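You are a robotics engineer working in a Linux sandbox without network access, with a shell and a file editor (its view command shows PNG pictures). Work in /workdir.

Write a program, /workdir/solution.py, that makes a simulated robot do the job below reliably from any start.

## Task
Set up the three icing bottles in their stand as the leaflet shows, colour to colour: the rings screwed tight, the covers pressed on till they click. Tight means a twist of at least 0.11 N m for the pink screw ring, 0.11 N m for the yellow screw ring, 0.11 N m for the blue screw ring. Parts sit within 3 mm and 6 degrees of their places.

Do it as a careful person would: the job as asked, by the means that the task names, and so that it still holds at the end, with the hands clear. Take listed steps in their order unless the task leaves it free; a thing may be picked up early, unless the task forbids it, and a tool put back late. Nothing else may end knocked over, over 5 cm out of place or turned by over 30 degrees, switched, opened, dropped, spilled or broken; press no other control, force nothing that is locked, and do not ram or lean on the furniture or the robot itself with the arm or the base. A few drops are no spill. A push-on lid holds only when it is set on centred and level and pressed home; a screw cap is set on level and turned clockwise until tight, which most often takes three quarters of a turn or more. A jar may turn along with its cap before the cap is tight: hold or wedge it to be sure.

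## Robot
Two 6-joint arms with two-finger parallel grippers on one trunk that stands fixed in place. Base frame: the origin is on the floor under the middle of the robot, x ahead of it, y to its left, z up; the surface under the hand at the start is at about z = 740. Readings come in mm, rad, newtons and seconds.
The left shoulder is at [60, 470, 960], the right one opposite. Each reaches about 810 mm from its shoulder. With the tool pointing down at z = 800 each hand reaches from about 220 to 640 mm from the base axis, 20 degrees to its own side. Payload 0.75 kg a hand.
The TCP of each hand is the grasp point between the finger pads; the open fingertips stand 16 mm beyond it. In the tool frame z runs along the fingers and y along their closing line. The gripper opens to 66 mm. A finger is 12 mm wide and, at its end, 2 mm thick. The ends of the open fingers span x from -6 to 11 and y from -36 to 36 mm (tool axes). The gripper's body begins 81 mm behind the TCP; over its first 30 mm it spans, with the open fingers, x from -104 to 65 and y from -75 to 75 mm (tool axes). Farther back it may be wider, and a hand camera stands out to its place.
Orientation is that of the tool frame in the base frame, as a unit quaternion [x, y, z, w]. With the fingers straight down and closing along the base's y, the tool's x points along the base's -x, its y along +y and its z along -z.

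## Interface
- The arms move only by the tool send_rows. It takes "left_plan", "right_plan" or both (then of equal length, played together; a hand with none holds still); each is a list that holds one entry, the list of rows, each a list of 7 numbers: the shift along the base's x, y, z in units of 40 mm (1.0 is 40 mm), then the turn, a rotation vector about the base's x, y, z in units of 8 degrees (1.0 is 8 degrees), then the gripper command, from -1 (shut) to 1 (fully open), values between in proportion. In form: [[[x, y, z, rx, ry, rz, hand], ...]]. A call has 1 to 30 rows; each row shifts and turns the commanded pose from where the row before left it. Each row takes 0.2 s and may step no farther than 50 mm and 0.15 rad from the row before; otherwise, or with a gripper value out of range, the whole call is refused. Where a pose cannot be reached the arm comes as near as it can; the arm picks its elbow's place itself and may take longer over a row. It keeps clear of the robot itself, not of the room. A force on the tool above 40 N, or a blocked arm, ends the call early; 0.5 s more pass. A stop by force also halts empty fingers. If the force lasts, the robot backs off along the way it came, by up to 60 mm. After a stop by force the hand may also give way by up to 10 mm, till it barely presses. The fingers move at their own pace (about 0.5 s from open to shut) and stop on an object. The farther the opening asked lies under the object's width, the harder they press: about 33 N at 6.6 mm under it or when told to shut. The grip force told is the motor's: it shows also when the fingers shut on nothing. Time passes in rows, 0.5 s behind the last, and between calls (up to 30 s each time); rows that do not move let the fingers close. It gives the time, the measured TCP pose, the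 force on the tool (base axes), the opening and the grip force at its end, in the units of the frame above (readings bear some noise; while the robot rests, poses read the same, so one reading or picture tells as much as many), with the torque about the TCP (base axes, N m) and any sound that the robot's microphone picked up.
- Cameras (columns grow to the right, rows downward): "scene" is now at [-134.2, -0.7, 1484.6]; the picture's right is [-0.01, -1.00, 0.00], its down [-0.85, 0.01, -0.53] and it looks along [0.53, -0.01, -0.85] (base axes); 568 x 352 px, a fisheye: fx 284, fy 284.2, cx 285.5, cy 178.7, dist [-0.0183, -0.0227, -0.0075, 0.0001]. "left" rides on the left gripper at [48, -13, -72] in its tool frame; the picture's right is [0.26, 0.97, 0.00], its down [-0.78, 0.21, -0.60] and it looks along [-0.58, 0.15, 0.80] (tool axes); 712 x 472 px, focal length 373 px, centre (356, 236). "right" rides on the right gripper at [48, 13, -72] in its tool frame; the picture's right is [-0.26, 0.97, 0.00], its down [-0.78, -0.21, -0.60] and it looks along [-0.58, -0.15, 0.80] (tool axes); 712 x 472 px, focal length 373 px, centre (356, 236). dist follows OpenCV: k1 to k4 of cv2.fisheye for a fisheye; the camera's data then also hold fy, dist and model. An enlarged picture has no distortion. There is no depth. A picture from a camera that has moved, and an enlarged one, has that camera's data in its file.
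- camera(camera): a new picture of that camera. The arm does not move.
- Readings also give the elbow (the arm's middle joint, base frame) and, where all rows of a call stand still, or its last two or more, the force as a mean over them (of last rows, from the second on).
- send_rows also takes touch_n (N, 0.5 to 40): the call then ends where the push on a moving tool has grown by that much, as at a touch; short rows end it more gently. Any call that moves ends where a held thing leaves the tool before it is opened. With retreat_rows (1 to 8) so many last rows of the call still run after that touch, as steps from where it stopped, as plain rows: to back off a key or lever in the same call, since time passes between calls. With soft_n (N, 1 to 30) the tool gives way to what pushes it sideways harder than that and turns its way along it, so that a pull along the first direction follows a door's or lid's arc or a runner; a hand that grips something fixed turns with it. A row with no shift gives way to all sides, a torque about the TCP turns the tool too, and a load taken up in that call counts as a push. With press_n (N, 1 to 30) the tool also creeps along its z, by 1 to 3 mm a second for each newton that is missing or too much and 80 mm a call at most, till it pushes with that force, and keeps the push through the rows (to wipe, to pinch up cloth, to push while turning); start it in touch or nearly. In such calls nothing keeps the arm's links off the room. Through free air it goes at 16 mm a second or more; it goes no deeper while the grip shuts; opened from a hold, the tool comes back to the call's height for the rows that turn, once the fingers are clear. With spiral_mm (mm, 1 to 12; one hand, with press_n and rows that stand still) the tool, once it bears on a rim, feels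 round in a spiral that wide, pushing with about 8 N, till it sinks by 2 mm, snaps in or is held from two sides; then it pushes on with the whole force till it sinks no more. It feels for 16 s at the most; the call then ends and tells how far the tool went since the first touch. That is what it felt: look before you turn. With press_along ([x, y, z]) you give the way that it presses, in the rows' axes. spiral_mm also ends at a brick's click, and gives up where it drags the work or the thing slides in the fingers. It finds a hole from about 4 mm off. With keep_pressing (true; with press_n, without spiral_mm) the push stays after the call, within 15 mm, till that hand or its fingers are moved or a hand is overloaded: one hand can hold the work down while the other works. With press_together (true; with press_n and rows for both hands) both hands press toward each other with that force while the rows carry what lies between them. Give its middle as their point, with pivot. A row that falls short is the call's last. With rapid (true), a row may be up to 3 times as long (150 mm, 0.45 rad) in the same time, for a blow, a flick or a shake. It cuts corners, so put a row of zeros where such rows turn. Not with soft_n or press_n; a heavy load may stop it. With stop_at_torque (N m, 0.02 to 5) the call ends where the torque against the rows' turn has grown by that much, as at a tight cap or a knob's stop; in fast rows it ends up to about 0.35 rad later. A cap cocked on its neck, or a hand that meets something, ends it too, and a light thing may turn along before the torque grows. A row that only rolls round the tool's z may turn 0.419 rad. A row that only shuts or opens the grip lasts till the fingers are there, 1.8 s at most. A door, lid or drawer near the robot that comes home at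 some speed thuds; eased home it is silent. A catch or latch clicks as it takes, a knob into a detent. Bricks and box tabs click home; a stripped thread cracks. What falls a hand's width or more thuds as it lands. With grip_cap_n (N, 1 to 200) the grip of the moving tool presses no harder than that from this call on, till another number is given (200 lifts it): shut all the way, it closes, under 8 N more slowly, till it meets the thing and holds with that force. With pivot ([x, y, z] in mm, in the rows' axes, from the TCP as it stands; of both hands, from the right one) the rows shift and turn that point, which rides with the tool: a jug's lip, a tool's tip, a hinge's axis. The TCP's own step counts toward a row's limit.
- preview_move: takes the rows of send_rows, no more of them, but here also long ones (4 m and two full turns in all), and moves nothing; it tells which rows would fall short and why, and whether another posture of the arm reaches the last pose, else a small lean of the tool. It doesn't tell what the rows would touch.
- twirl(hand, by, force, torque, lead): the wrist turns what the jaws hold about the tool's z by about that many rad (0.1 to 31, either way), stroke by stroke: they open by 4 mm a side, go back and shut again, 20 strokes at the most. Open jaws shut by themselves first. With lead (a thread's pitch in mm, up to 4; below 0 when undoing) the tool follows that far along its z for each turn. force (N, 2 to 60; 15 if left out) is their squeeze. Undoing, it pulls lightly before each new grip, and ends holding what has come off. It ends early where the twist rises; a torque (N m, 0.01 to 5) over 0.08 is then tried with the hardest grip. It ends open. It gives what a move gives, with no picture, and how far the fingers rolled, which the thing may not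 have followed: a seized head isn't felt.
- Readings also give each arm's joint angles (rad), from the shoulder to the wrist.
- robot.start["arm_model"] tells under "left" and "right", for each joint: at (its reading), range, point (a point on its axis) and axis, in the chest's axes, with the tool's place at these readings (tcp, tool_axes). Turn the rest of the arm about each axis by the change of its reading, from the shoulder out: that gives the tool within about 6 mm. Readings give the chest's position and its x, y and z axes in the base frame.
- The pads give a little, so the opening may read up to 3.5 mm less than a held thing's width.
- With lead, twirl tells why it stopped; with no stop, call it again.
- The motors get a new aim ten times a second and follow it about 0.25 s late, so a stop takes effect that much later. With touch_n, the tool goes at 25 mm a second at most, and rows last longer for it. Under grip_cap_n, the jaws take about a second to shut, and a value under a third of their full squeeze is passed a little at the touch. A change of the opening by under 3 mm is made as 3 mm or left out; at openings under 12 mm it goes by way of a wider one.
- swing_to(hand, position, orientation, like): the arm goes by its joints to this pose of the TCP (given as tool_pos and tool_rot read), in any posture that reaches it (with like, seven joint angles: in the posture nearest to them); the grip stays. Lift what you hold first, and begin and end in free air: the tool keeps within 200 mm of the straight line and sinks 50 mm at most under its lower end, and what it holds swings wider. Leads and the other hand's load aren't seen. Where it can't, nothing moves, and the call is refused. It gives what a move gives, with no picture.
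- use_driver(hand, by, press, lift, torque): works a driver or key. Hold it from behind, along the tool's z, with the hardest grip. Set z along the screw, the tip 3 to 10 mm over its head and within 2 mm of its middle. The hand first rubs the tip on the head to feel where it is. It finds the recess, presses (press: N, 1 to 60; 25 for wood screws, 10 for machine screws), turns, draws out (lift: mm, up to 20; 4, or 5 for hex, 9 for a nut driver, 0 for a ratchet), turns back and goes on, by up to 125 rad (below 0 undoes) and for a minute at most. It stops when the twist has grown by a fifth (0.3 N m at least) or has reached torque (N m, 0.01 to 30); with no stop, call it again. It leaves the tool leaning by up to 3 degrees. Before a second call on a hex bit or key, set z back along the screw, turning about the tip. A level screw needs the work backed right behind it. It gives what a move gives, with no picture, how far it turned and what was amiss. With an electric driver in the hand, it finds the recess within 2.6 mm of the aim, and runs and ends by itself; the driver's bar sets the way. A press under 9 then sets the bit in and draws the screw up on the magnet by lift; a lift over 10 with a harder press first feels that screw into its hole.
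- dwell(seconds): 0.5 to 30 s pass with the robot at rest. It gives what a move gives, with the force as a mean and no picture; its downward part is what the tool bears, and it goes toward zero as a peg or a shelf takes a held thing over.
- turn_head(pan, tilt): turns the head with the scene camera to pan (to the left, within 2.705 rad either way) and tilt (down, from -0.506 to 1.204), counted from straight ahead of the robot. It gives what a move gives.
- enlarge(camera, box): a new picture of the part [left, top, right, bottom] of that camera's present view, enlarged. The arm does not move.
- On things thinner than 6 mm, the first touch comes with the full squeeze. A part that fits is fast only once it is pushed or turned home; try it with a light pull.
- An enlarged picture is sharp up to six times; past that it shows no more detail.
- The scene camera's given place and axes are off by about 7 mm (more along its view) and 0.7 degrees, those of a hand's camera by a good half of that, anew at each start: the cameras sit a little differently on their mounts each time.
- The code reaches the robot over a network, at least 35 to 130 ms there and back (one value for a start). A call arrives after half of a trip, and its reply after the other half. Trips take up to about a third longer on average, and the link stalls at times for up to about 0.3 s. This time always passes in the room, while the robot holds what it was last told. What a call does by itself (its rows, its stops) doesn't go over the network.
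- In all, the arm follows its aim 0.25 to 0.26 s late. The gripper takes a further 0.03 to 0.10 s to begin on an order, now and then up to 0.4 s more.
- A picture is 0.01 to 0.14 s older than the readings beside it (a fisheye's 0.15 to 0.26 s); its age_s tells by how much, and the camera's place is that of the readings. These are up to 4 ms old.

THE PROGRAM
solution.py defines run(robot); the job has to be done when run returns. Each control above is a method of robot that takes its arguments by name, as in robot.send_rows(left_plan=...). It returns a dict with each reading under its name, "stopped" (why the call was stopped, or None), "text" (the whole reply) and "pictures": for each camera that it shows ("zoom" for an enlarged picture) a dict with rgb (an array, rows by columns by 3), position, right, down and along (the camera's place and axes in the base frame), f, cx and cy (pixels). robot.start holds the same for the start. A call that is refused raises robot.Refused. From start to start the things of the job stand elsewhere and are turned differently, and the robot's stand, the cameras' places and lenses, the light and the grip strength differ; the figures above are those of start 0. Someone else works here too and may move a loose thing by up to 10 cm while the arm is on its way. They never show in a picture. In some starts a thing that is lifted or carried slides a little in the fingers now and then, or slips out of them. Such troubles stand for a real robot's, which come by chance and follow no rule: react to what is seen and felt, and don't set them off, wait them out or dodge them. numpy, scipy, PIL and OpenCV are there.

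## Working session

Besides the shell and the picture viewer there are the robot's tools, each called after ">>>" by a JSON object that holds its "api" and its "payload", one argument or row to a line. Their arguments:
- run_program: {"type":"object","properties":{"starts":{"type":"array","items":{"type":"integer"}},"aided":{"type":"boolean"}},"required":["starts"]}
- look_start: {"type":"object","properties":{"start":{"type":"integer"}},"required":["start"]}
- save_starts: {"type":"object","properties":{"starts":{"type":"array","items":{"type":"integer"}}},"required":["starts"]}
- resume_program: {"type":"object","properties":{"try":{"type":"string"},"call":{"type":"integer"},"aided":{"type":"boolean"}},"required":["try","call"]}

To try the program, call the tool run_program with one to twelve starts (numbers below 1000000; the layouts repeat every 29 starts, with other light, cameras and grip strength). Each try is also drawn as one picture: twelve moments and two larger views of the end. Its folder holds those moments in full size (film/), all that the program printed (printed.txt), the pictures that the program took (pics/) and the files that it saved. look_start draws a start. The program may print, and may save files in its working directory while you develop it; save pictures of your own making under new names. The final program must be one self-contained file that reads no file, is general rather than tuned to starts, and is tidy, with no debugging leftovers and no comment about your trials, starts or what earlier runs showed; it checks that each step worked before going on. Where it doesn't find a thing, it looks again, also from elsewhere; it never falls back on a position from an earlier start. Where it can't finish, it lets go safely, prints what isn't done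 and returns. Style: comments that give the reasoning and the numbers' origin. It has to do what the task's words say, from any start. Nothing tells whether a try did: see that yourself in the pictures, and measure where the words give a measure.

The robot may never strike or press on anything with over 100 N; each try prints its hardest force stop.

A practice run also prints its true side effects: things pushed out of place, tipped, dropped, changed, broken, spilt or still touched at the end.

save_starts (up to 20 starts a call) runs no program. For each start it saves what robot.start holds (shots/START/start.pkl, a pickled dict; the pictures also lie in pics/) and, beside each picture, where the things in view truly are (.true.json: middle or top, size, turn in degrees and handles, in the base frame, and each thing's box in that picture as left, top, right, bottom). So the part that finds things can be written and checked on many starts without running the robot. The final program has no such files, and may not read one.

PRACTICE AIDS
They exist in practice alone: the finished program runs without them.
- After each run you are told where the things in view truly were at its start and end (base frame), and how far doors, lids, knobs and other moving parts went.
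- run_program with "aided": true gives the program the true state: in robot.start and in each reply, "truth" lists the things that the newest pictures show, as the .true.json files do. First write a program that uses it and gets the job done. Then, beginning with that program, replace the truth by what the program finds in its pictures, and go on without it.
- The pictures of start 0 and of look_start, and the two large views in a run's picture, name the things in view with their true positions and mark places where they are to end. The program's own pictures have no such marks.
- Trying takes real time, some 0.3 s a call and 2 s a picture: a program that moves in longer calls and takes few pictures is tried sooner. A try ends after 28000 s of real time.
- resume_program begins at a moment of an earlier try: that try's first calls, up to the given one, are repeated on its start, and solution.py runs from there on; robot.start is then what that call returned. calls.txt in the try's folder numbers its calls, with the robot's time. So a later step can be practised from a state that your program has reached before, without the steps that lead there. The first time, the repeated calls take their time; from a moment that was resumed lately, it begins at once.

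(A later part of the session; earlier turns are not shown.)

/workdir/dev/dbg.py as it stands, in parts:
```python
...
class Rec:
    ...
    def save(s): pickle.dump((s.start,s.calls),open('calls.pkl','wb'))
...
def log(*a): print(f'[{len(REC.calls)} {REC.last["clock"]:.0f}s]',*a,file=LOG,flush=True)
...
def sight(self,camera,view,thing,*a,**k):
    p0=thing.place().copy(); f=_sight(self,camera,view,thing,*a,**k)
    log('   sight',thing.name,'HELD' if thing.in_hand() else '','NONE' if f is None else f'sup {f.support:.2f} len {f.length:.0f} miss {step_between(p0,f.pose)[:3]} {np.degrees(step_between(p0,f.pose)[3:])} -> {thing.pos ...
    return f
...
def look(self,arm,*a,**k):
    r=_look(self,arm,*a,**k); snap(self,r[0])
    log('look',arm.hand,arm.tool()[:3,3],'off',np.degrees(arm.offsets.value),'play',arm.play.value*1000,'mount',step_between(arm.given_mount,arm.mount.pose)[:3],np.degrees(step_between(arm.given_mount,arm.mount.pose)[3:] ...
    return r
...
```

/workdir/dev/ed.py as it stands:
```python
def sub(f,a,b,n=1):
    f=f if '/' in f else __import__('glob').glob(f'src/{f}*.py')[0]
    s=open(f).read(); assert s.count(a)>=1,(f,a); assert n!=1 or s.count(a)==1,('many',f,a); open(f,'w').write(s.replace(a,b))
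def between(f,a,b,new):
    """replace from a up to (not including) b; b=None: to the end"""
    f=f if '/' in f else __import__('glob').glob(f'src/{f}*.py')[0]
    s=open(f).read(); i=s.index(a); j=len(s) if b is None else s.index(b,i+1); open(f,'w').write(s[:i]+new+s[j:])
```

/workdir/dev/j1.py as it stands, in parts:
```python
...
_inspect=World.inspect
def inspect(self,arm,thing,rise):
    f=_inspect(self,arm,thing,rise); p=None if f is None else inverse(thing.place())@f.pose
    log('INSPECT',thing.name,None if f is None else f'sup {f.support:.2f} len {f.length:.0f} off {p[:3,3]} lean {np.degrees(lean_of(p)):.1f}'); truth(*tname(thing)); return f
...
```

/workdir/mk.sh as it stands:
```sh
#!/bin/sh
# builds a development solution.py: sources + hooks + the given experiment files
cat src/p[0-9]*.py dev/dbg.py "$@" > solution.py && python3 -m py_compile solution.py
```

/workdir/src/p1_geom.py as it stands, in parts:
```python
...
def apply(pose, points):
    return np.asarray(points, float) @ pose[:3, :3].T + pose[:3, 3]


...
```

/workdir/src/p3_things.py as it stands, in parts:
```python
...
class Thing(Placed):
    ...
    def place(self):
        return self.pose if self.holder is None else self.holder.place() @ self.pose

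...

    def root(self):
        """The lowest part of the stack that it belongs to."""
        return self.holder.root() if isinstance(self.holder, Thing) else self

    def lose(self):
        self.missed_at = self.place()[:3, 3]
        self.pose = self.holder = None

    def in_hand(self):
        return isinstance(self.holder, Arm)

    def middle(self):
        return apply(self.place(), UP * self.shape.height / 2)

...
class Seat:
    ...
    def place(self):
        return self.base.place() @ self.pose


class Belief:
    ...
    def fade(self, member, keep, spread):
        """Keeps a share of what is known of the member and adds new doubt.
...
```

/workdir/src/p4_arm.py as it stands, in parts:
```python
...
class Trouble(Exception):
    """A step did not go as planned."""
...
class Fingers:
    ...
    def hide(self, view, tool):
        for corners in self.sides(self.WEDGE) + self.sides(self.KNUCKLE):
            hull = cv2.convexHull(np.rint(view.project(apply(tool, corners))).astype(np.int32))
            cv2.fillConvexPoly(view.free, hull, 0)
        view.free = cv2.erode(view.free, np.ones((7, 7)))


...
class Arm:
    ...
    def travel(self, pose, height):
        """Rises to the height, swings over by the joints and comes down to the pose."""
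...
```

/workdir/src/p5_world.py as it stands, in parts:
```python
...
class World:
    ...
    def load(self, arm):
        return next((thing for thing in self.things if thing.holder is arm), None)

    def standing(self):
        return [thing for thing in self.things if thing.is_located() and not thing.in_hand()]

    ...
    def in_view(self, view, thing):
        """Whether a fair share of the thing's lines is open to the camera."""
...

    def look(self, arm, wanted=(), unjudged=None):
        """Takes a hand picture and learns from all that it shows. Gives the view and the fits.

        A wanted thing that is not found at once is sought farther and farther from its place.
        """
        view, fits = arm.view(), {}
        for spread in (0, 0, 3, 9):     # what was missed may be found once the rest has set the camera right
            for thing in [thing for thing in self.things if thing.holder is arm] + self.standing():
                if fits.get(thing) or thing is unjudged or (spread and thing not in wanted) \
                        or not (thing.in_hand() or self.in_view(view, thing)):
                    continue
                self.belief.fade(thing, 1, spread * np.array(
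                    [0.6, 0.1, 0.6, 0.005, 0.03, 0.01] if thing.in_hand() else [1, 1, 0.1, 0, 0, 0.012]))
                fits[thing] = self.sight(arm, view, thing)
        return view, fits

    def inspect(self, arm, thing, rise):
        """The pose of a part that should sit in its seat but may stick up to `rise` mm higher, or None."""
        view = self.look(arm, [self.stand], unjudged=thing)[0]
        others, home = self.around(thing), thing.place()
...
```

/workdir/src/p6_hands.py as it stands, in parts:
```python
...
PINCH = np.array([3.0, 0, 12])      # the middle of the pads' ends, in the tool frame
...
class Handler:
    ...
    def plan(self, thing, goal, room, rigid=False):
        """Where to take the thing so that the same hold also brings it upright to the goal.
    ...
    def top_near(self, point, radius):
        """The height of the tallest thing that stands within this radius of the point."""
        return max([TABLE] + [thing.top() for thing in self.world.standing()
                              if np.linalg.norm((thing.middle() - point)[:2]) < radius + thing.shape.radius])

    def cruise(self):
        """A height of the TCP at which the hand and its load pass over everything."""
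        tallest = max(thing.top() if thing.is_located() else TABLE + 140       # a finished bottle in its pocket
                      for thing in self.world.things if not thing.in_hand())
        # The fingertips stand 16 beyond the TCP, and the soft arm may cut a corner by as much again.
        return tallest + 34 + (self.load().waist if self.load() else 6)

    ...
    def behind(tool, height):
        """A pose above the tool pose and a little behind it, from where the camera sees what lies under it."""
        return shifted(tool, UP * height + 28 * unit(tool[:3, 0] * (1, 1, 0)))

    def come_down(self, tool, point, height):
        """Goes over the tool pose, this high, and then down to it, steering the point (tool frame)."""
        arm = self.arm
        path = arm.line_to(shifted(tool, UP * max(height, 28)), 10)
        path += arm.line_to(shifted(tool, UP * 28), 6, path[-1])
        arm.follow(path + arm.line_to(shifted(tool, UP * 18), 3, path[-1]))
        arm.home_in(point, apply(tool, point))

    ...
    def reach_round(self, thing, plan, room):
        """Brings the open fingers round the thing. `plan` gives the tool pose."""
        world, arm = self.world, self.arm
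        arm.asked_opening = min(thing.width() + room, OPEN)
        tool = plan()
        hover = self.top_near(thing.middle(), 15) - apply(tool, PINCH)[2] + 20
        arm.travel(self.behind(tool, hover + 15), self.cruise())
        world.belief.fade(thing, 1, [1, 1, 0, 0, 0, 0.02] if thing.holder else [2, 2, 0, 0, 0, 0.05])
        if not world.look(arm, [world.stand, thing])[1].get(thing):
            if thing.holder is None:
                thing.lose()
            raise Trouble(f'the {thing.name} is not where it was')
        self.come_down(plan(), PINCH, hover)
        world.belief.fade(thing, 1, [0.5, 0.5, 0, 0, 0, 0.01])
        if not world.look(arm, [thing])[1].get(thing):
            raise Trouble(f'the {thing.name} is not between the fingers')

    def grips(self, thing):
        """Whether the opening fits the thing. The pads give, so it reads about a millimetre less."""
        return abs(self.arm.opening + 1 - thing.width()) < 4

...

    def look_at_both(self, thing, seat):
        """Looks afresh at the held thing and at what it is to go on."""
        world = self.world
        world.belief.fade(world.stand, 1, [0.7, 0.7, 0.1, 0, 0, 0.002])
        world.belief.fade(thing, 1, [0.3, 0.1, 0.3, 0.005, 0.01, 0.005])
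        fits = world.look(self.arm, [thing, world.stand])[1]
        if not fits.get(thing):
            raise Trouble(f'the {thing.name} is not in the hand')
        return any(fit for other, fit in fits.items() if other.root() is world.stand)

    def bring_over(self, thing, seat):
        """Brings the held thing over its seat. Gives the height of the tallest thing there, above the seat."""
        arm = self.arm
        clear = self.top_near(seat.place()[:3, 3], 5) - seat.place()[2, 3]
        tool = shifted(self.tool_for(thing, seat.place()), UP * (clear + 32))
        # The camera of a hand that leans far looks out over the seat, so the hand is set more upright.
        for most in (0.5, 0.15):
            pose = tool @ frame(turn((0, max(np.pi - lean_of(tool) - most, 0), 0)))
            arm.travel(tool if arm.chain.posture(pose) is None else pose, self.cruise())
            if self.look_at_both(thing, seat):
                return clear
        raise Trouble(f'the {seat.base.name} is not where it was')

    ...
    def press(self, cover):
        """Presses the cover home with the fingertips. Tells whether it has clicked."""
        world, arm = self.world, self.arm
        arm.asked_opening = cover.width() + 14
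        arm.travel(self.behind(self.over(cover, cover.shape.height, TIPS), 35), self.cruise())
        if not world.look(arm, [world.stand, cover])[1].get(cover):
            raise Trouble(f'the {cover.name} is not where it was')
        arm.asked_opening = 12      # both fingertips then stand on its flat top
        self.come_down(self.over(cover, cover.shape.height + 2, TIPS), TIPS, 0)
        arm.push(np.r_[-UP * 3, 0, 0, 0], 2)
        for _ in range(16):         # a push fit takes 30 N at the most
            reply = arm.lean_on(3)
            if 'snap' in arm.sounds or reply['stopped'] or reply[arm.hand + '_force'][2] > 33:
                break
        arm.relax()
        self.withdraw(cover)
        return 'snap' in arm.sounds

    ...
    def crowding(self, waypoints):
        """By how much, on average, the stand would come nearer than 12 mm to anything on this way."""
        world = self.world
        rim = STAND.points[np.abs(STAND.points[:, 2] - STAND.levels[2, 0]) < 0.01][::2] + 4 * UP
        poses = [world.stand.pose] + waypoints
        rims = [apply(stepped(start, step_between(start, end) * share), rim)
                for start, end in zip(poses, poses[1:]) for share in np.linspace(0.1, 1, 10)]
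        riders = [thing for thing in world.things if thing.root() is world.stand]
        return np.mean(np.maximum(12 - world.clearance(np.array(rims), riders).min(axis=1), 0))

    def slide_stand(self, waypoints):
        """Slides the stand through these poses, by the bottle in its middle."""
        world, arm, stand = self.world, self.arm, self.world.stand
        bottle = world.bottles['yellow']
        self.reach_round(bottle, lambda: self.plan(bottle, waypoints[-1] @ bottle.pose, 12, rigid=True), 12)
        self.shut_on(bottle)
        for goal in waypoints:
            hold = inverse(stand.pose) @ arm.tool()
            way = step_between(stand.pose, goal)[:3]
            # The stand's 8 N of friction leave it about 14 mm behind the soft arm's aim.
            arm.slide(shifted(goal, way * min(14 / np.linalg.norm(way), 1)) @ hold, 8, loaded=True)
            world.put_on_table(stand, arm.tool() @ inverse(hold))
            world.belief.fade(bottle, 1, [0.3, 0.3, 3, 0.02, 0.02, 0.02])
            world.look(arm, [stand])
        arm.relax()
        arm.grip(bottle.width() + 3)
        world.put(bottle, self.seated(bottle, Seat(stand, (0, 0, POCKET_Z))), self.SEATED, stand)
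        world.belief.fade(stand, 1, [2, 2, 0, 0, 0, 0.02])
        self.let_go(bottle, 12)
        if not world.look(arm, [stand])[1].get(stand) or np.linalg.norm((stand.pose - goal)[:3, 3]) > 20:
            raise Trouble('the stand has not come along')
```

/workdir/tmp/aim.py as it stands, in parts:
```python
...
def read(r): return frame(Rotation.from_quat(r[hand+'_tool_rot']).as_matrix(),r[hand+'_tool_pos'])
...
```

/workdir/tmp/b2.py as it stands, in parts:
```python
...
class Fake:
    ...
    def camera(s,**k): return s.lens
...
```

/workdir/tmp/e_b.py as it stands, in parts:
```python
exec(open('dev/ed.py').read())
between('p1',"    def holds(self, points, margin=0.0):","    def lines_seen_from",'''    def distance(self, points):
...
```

```bash
cd /workdir && python3 - <<'E'
import pickle,glob
s,c=pickle.load(open('runs/035_start108/calls.pkl','rb'))
for i in (185,186,187,188):
    n,k,r=c[i-1]; print(i,n,r['clock'],r['left_tool_pos'],r['left_opening'],r['left_grip_force'],r['stopped'],r.get('heard'))
E
grep -A3 "\[204 \|\[205 " runs/035_start108/log.txt | grep "pink bottle" | cut -c1-160; grep -h "SEEK\|pink bottle" runs/035_start108/log.txt | sed -n 8,16p | cut -c1-160; cat tmp/s4.py; grep -l "stopped on its way\|not in the hand" runs/0[23]*/log.txt; ls runs/035_start108; head -c 1500 runs/035_start108/printed.txt
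```

```text
185 send_rows 277.0 [623.8, 419.4, 817.3] 35.2 33.2 None None
186 send_rows 279.4 [624.6, 420.1, 828.8] 35.2 33.3 None None
187 send_rows 281.1 [623.8, 419.9, 851.1] 22.8 32.6 stopped in row 7 (left hand): the held thing left the tool; the commanded pose is now the measured one None
188 swing_to 281.8 [623.8, 420.3, 851.8] 22.5 32.5 None None
[205 301s]    sight pink bottle  sup 0.91 len 386 miss [0.32 0.04 0.42] [ 0.17 -0.12  0.28] -> [622.11 422.22 754.01]
[212 310s]    sight pink bottle  sup 0.93 len 372 miss [0.27 0.23 0.11] [ 0.14 -0.14  0.22] -> [622.26 422.35 754.01]
[71 112s]    sight pink bottle  sup 0.98 len 133 miss [-0.42 -0.44  0.03] [ 0.01 -0.11  0.26] -> [619.73 418.   754.11]
[75 118s]    sight pink bottle  sup 0.96 len 321 miss [-0.04  0.05  0.19] [-0.16 -0.08  0.48] -> [619.69 418.   754.11]
[119 171s]    sight pink bottle  sup 0.96 len 386 miss [-0.53 -0.34  0.5 ] [-0.04 -0.15 -0.41] -> [619.59 418.27 754.1 ]
[140 209s]    sight pink bottle  sup 0.92 len 204 miss [-0.35  0.83  0.74] [ 0.15 -0.14  0.34] -> [619.3  418.48 754.1 ]
[150 224s]    sight pink bottle  sup 0.92 len 183 miss [-0.37  0.08  0.17] [0.09 0.21 0.22] -> [619.24 418.44 754.11]
[174 259s] STEP pink bottle in its pocket
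[174 259s] CHECKPOINT 174 pink bottle in its pocket
[176 264s]    sight pink bottle  sup 0.92 len 387 miss [0.05 0.19 0.59] [ 0.19 -0.11 -0.1 ] -> [619.42 418.56 754.12]
[184 276s]    sight pink bottle  sup 0.94 len 372 miss [0.06 0.03 0.03] [ 0.18 -0.16  0.15] -> [619.43 418.55 754.12]
import glob,sys,pickle,numpy as np
from scipy.spatial.transform import Rotation as Ro
np.set_printoptions(precision=1,suppress=True,linewidth=170)
for r in sys.argv[1:]:
  for d in sorted(glob.glob('runs/'+r+'*')):
    s,c=pickle.load(open(d+'/calls.pkl','rb')); V={v['call']:v for v in pickle.load(open(d+'/views.pkl','rb'))}
    out=[]; cur=None
    for n in sorted(V):
        v=V[n]
        if not v['held']: cur=None; continue
        name=v['held'][0]; k=name.split()[-1]
        E=v['eye']; bel=[p for a,p in v['things'] if a==name]
        T=[t for t in c[n-1][2].get('truth') or [] if 'foot_top_z' in t and (k in t['name'] and not(k=='nozzle' and ('cover' in t['name'] or 'board' in t['name'])) and 'board' not in t['name'] and 'stand' not in t['name'])]
        if not T: continue
        t=min(T,key=lambda t:np.linalg.norm(np.array(t['centre'])-E[:3,3]))
        loc=(np.array(t['centre'])-E[:3,3])@E[:3,:3]
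        if np.linalg.norm(loc)>135: continue
        if cur is None or cur[0]!=name: cur=[name,loc,n]; continue
        dz=(E[:3,:3]@(loc-cur[1]))[2]
        if abs(dz)>2.4: out.append('%s@%d %.1f'%(name,n,dz))
        cur[1]=loc
    print(d[5:],out,end='; ')
runs/029_start4/log.txt
runs/030_start10/log.txt
runs/032_start27/log.txt
runs/032_start31/log.txt
runs/035_start108/log.txt
calls.pkl
calls.txt
ck1004.pkl
ck1033.pkl
ck108.pkl
ck138.pkl
ck174.pkl
ck232.pkl
ck269.pkl
ck315.pkl
ck360.pkl
ck389.pkl
ck417.pkl
ck446.pkl
ck475.pkl
ck504.pkl
ck60.pkl
ck610.pkl
ck693.pkl
ck779.pkl
ck840.pkl
ck960.pkl
data.pkl
film
film.png
log.txt
pics
printed.txt
solution.py
views.pkl
T: 187 the left arm was stopped on its way
missing 201 ['pink bottle']
T: 506 the pink ring is not where it was
All three bottles are set up.
1068
```

```bash
cd /workdir && python3 - <<'E'
import pickle,glob,re
for d in sorted(glob.glob('runs/0[23]*')):
    try: L=open(d+'/calls.txt').read()
    except: continue
    for l in L.split('\n'):
        if 'left the tool' in l or 'thud' in l: print(d,l[:200])
E
head -3 runs/035_start108/calls.txt | cut -c1-200; grep -H "stopped on its way\|not in the hand" runs/0[23]*/log.txt | cut -c1-120; python3 - <<'E'
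import pickle,glob
for d in sorted(glob.glob('/workdir/runs/0[23]*')):
    try: s,c=pickle.load(open(d+'/calls.pkl','rb'))
    except Exception as e: continue
    for i,(n,k,r) in enumerate(c):
        if 'left the tool' in str(r.get('stopped')) or 'thud' in str(r.get('heard')): print(d[14:],i+1,r['stopped'],r.get('heard'),r['left_opening'],r['right_opening'])
E
```

```text
1 1.3 s turn_head
2 1.3 s camera
3 2.1 s swing_to
runs/029_start4/log.txt:[299 510s] TROUBLE Trouble('the silver nozzle is not in the hand') None 
runs/029_start4/log.txt:[313 526s] TROUBLE Trouble('the silver nozzle is not in the hand') None 
runs/029_start4/log.txt:[328 545s] TROUBLE Trouble('the silver nozzle is not in the hand') None 
runs/029_start4/log.txt:[343 563s] TROUBLE Trouble('the silver nozzle is not in the hand') None 
runs/029_start4/log.txt:    raise Trouble(f'the {thing.name} is not in the hand')
runs/029_start4/log.txt:<run_path>.Trouble: the silver nozzle is not in the hand
runs/030_start10/log.txt:[128 218s] TROUBLE Trouble('the blue bottle is not in the hand') None 
runs/032_start27/log.txt:[413 641s] TROUBLE ('the black nozzle is not in the hand',)
runs/032_start27/log.txt:[427 654s] TROUBLE ('the black nozzle is not in the hand',)
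runs/032_start27/log.txt:[460 702s] TROUBLE ('the black nozzle is not in the hand',)
runs/032_start27/log.txt:[474 715s] TROUBLE ('the black nozzle is not in the hand',)
runs/032_start31/log.txt:[391 626s] TROUBLE ('the gold nozzle is not in the hand',)
runs/032_start31/log.txt:[405 640s] TROUBLE ('the gold nozzle is not in the hand',)
runs/032_start31/log.txt:[498 774s] TROUBLE ('the black nozzle is not in the hand',)
runs/032_start31/log.txt:[512 788s] TROUBLE ('the black nozzle is not in the hand',)
runs/032_start31/log.txt:[546 838s] TROUBLE ('the black nozzle is not in the hand',)
runs/032_start31/log.txt:[560 852s] TROUBLE ('the black nozzle is not in the hand',)
runs/035_start108/log.txt:[187 281s] TROUBLE ('the left arm was stopped on its way',)
035_start108 187 stopped in row 7 (left hand): the held thing left the tool; the commanded pose is now the measured one None 22.8 66.0
```

```bash
cd /workdir && cat > solution.py <<'E'
from PIL import Image
import numpy as np
def run(robot):
    r=robot.camera(camera='left')
    a=r['pictures']['left']['rgb']
    print(r['left_tool_pos'],r['left_opening'],[(t['name'],t['centre'],t.get('tilt'),t.get('foot_top_z')) for t in r['truth'] if 'pink icing' in t['name']])
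    z=robot.enlarge(camera='scene',box=[100,40,240,170])['pictures']['zoom']['rgb']
    h=472; z=np.array(Image.fromarray(z).resize((int(z.shape[1]*h/z.shape[0]),h)))
    Image.fromarray(np.hstack([a[::-1,::-1],z])).save('look.png')
E
```

```text
(no output)
```

>>> {"api": "resume_program", "payload": {
  "try": "035_start108",
  "call": 187,
  "aided": true
}}

```text
start 108: the program crashed; ended at 281 s after 1 calls; force stops 0; side effects: ib bottle0 is still touched; picture: runs/036_start108/film.png
truly, at the start (base frame, mm): bottle stand middle [505.0, 128.0, 760.0], turned -74.0 degrees; pink icing bottle middle [622.0, 420.0, 795.0], turned -83.0 degrees; silver nozzle middle [473.0, -243.0, 771.0], turned -90.0 degrees; yellow icing bottle middle [629.0, 351.0, 795.0], turned -83.0 degrees; gold nozzle middle [473.0, -103.0, 771.0], turned -90.0 degrees; blue icing bottle middle [614.0, 490.0, 795.0], turned -83.0 degrees; white coupler middle [515.0, 338.0, 759.0], turned -83.0 degrees; black nozzle middle [473.0, -173.0, 771.0], turned -90.0 degrees; pink screw ring middle [548.0, -103.0, 767.0], turned 90.0 degrees; pink nozzle cover middle [623.0, -173.0, 772.0], turned 90.0 degrees; yellow screw ring middle [548.0, -173.0, 767.0], turned 90.0 degrees; yellow nozzle cover middle [623.0, -243.0, 772.0], turned 90.0 degrees; blue screw ring middle [548.0, -243.0, 767.0], turned 90.0 degrees; blue nozzle cover middle [623.0, -103.0, 772.0], turned 90.0 degrees; nozzle board middle [548.0, -173.0, 747.0], turned -90.0 degrees; teal t-shirt middle [629.0, -505.0, 775.0], its own corners (two of the hem, then the upper outer ends) [[710.0, -510.0, 742.0], [634.0, -528.0, 741.0], [613.0, -407.0, 741.0], [690.0, -578.0, 743.0]], the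 middle of its top edge [537.0, -453.0, 742.0], 17% lying open
truly, at the end (base frame, mm): bottle stand middle [342.0, 167.0, 760.0], turned -90.0 degrees; pink icing bottle middle [625.0, 422.0, 796.0], turned -83.0 degrees; silver nozzle middle [473.0, -243.0, 771.0], turned -90.0 degrees; yellow icing bottle middle [341.0, 167.0, 795.0], turned -180.0 degrees; blue icing bottle middle [341.0, 87.0, 795.0], turned 180.0 degrees; pink screw ring middle [548.0, -103.0, 767.0], turned 90.0 degrees; pink nozzle cover middle [623.0, -173.0, 772.0], turned 90.0 degrees; yellow screw ring middle [548.0, -173.0, 767.0], turned 90.0 degrees; yellow nozzle cover middle [623.0, -243.0, 772.0], turned 90.0 degrees; blue screw ring middle [548.0, -243.0, 767.0], turned 90.0 degrees; blue nozzle cover middle [623.0, -103.0, 772.0], turned 90.0 degrees; bottle board middle [567.0, 414.0, 747.0], turned -83.0 degrees; candle leaflet middle [837.0, 357.0, 873.0], turned -90.0 degrees; blue washing tub middle [568.0, 642.0, 772.0], turned -90.0 degrees; red tea towel middle [567.0, 646.0, 763.0], its own corners [[450.0, 716.0, 775.0], [475.0, 564.0, 793.0], [669.0, 574.0, 779.0], [686.0, 711.0, 756.0]], 21% lying open; teal t-shirt middle [629.0, -505.0, 775.0], its own corners (two of the hem, then the upper outer ends) [[710.0, -510.0, 742.0], [634.0, -528.0, 741.0], [613.0, -407.0, 741.0], [690.0, -578.0, 743.0]], the middle of its top edge [537.0, -453.0, 742.0], 17% lying open
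Traceback (most recent call last):
  File "solution.py", line 6, in run
    print(r['left_tool_pos'],r['left_opening'],[(t['name'],t['centre'],t.get('tilt'),t.get('foot_top_z')) for t in r['truth'] if 'pink icing' in t['name']])
          ~^^^^^^^^^^^^^^^^^
KeyError: 'left_tool_pos'
```

```bash
cd /workdir && python3 - <<'E'
exec(open('dev/ed.py').read())
between('p3',"    def root(self):","    def lose(self):",'''    def stack(self):
        """The thing itself and all that it has been set on."""
        return [self] + (self.holder.stack() if isinstance(self.holder, Thing) else [])

''')
between('p5',"    def look(self, arm","    def inspect(",'''    def look(self, arm, wanted=(), unjudged=None):
        """Takes a hand picture and learns from all that it shows. Gives the view and the things found.

        A wanted thing that is not found at once is sought farther and farther from its place.
        A part that is found vouches for those under it, which it may hide.
        """
        view, found = arm.view(), []
        for spread in (0, 0, 3, 9):     # what was missed may be found once the rest has set the camera right
            for thing in [thing for thing in self.things if thing.holder is arm] + self.standing():
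                if thing in found or thing is unjudged or (spread and thing not in wanted) \\
                        or not (thing.in_hand() or self.in_view(view, thing)):
                    continue
                self.belief.fade(thing, 1, spread * np.array(
                    [0.6, 0.1, 0.6, 0.005, 0.03, 0.01] if thing.in_hand() else [1, 1, 0.1, 0, 0, 0.012]))
                if self.sight(arm, view, thing):
                    found.append(thing)
        return view, {base for thing in found for base in thing.stack()}

''')
between('p6',"        tool = plan()\n        hover","    def grips(",'''        for _ in range(3):      # a thing that turns up in a new place may still be on the move
            tool, before = plan(), thing.middle()
            hover = self.top_near(before, 15) - apply(tool, PINCH)[2] + 20
            arm.travel(self.behind(tool, hover + 15), self.cruise())
            world.belief.fade(thing, 1, [1, 1, 0, 0, 0, 0.02] if thing.holder else [2, 2, 0, 0, 0, 0.05])
            if thing not in world.look(arm, [world.stand, thing])[1]:
                if thing.holder is None:
                    thing.lose()
                raise Trouble(f'the {thing.name} is not where it was')
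            if np.linalg.norm(thing.middle() - before) < 5:
                break
        self.come_down(plan(), PINCH, hover)
        world.belief.fade(thing, 1, [0.5, 0.5, 0, 0, 0, 0.01])
        if thing not in world.look(arm, [thing])[1]:
            raise Trouble(f'the {thing.name} is not between the fingers')

''')
sub('p6',"if not world.look(arm, [thing])[1].get(thing):","if thing not in world.look(arm, [thing])[1]:")
sub('p6','''        """Looks afresh at the held thing and at what it is to go on."""''','''        """Looks afresh at the held thing and at the stand. Tells whether the stand was found."""''')
sub('p6',"def look_at_both(self, thing, seat):","def look_at_both(self, thing):")
sub('p6',"self.look_at_both(thing, seat)","self.look_at_both(thing)",2)
sub('p6','''        fits = world.look(self.arm, [thing, world.stand])[1]
        if not fits.get(thing):''','''        found = world.look(self.arm, [thing, world.stand])[1]
        if thing not in found:''')
sub('p6',"return any(fit for other, fit in fits.items() if other.root() is world.stand)","return world.stand in found")
sub('p6',"if not world.look(arm, [world.stand, cover])[1].get(cover):","if cover not in world.look(arm, [world.stand, cover])[1]:")
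sub('p6',"if thing.root() is world.stand]","if world.stand in thing.stack()]")
sub('p6',"if not world.look(arm, [stand])[1].get(stand) or","if stand not in world.look(arm, [stand])[1] or")
E
grep -n "root()\|\.get(" src/*.py dev/dbg.py | grep -v dbg.py; ./mk.sh dev/j1.py; cat > tmp/r1.py <<'E'
# brief report of a batch: troubles, sounds, twists
import sys,glob,re,pickle,collections,numpy as np
for d in sorted(glob.glob('runs/'+sys.argv[1]+'*')):
    s,c=pickle.load(open(d+'/calls.pkl','rb')); L=open(d+'/log.txt').read()
    heard=collections.Counter(r.get('heard') for n,k,r in c if r.get('heard'))
    F=max(np.linalg.norm(r[h+'_force']) for n,k,r in c for h in('left','right') if h+'_force' in r)
    tw=[max(float(x) for x in re.findall(r'twist (-?[\d.]+)',p) or [0]) for p in L.split('STEP ')[1:] if 'screwed' in p.split('\n')[0]]
    lined=collections.Counter(re.findall(r'LINED (\w+ ?\w*) \(',L))
    slips=[i+1 for i,(n,k,r) in enumerate(c) if 'left the tool' in str(r.get('stopped'))]
    print(d[9:],{k[:14]:v for k,v in heard.items()},'F%.0f'%F,tw,{k:v for k,v in lined.items() if v>(3 if k=='coupler' else 1)},'SLIP %s'%slips if slips else '')
E
```

```text
src/p4_arm.py:200:        self.sounds += reply.get('heard') or ''
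```

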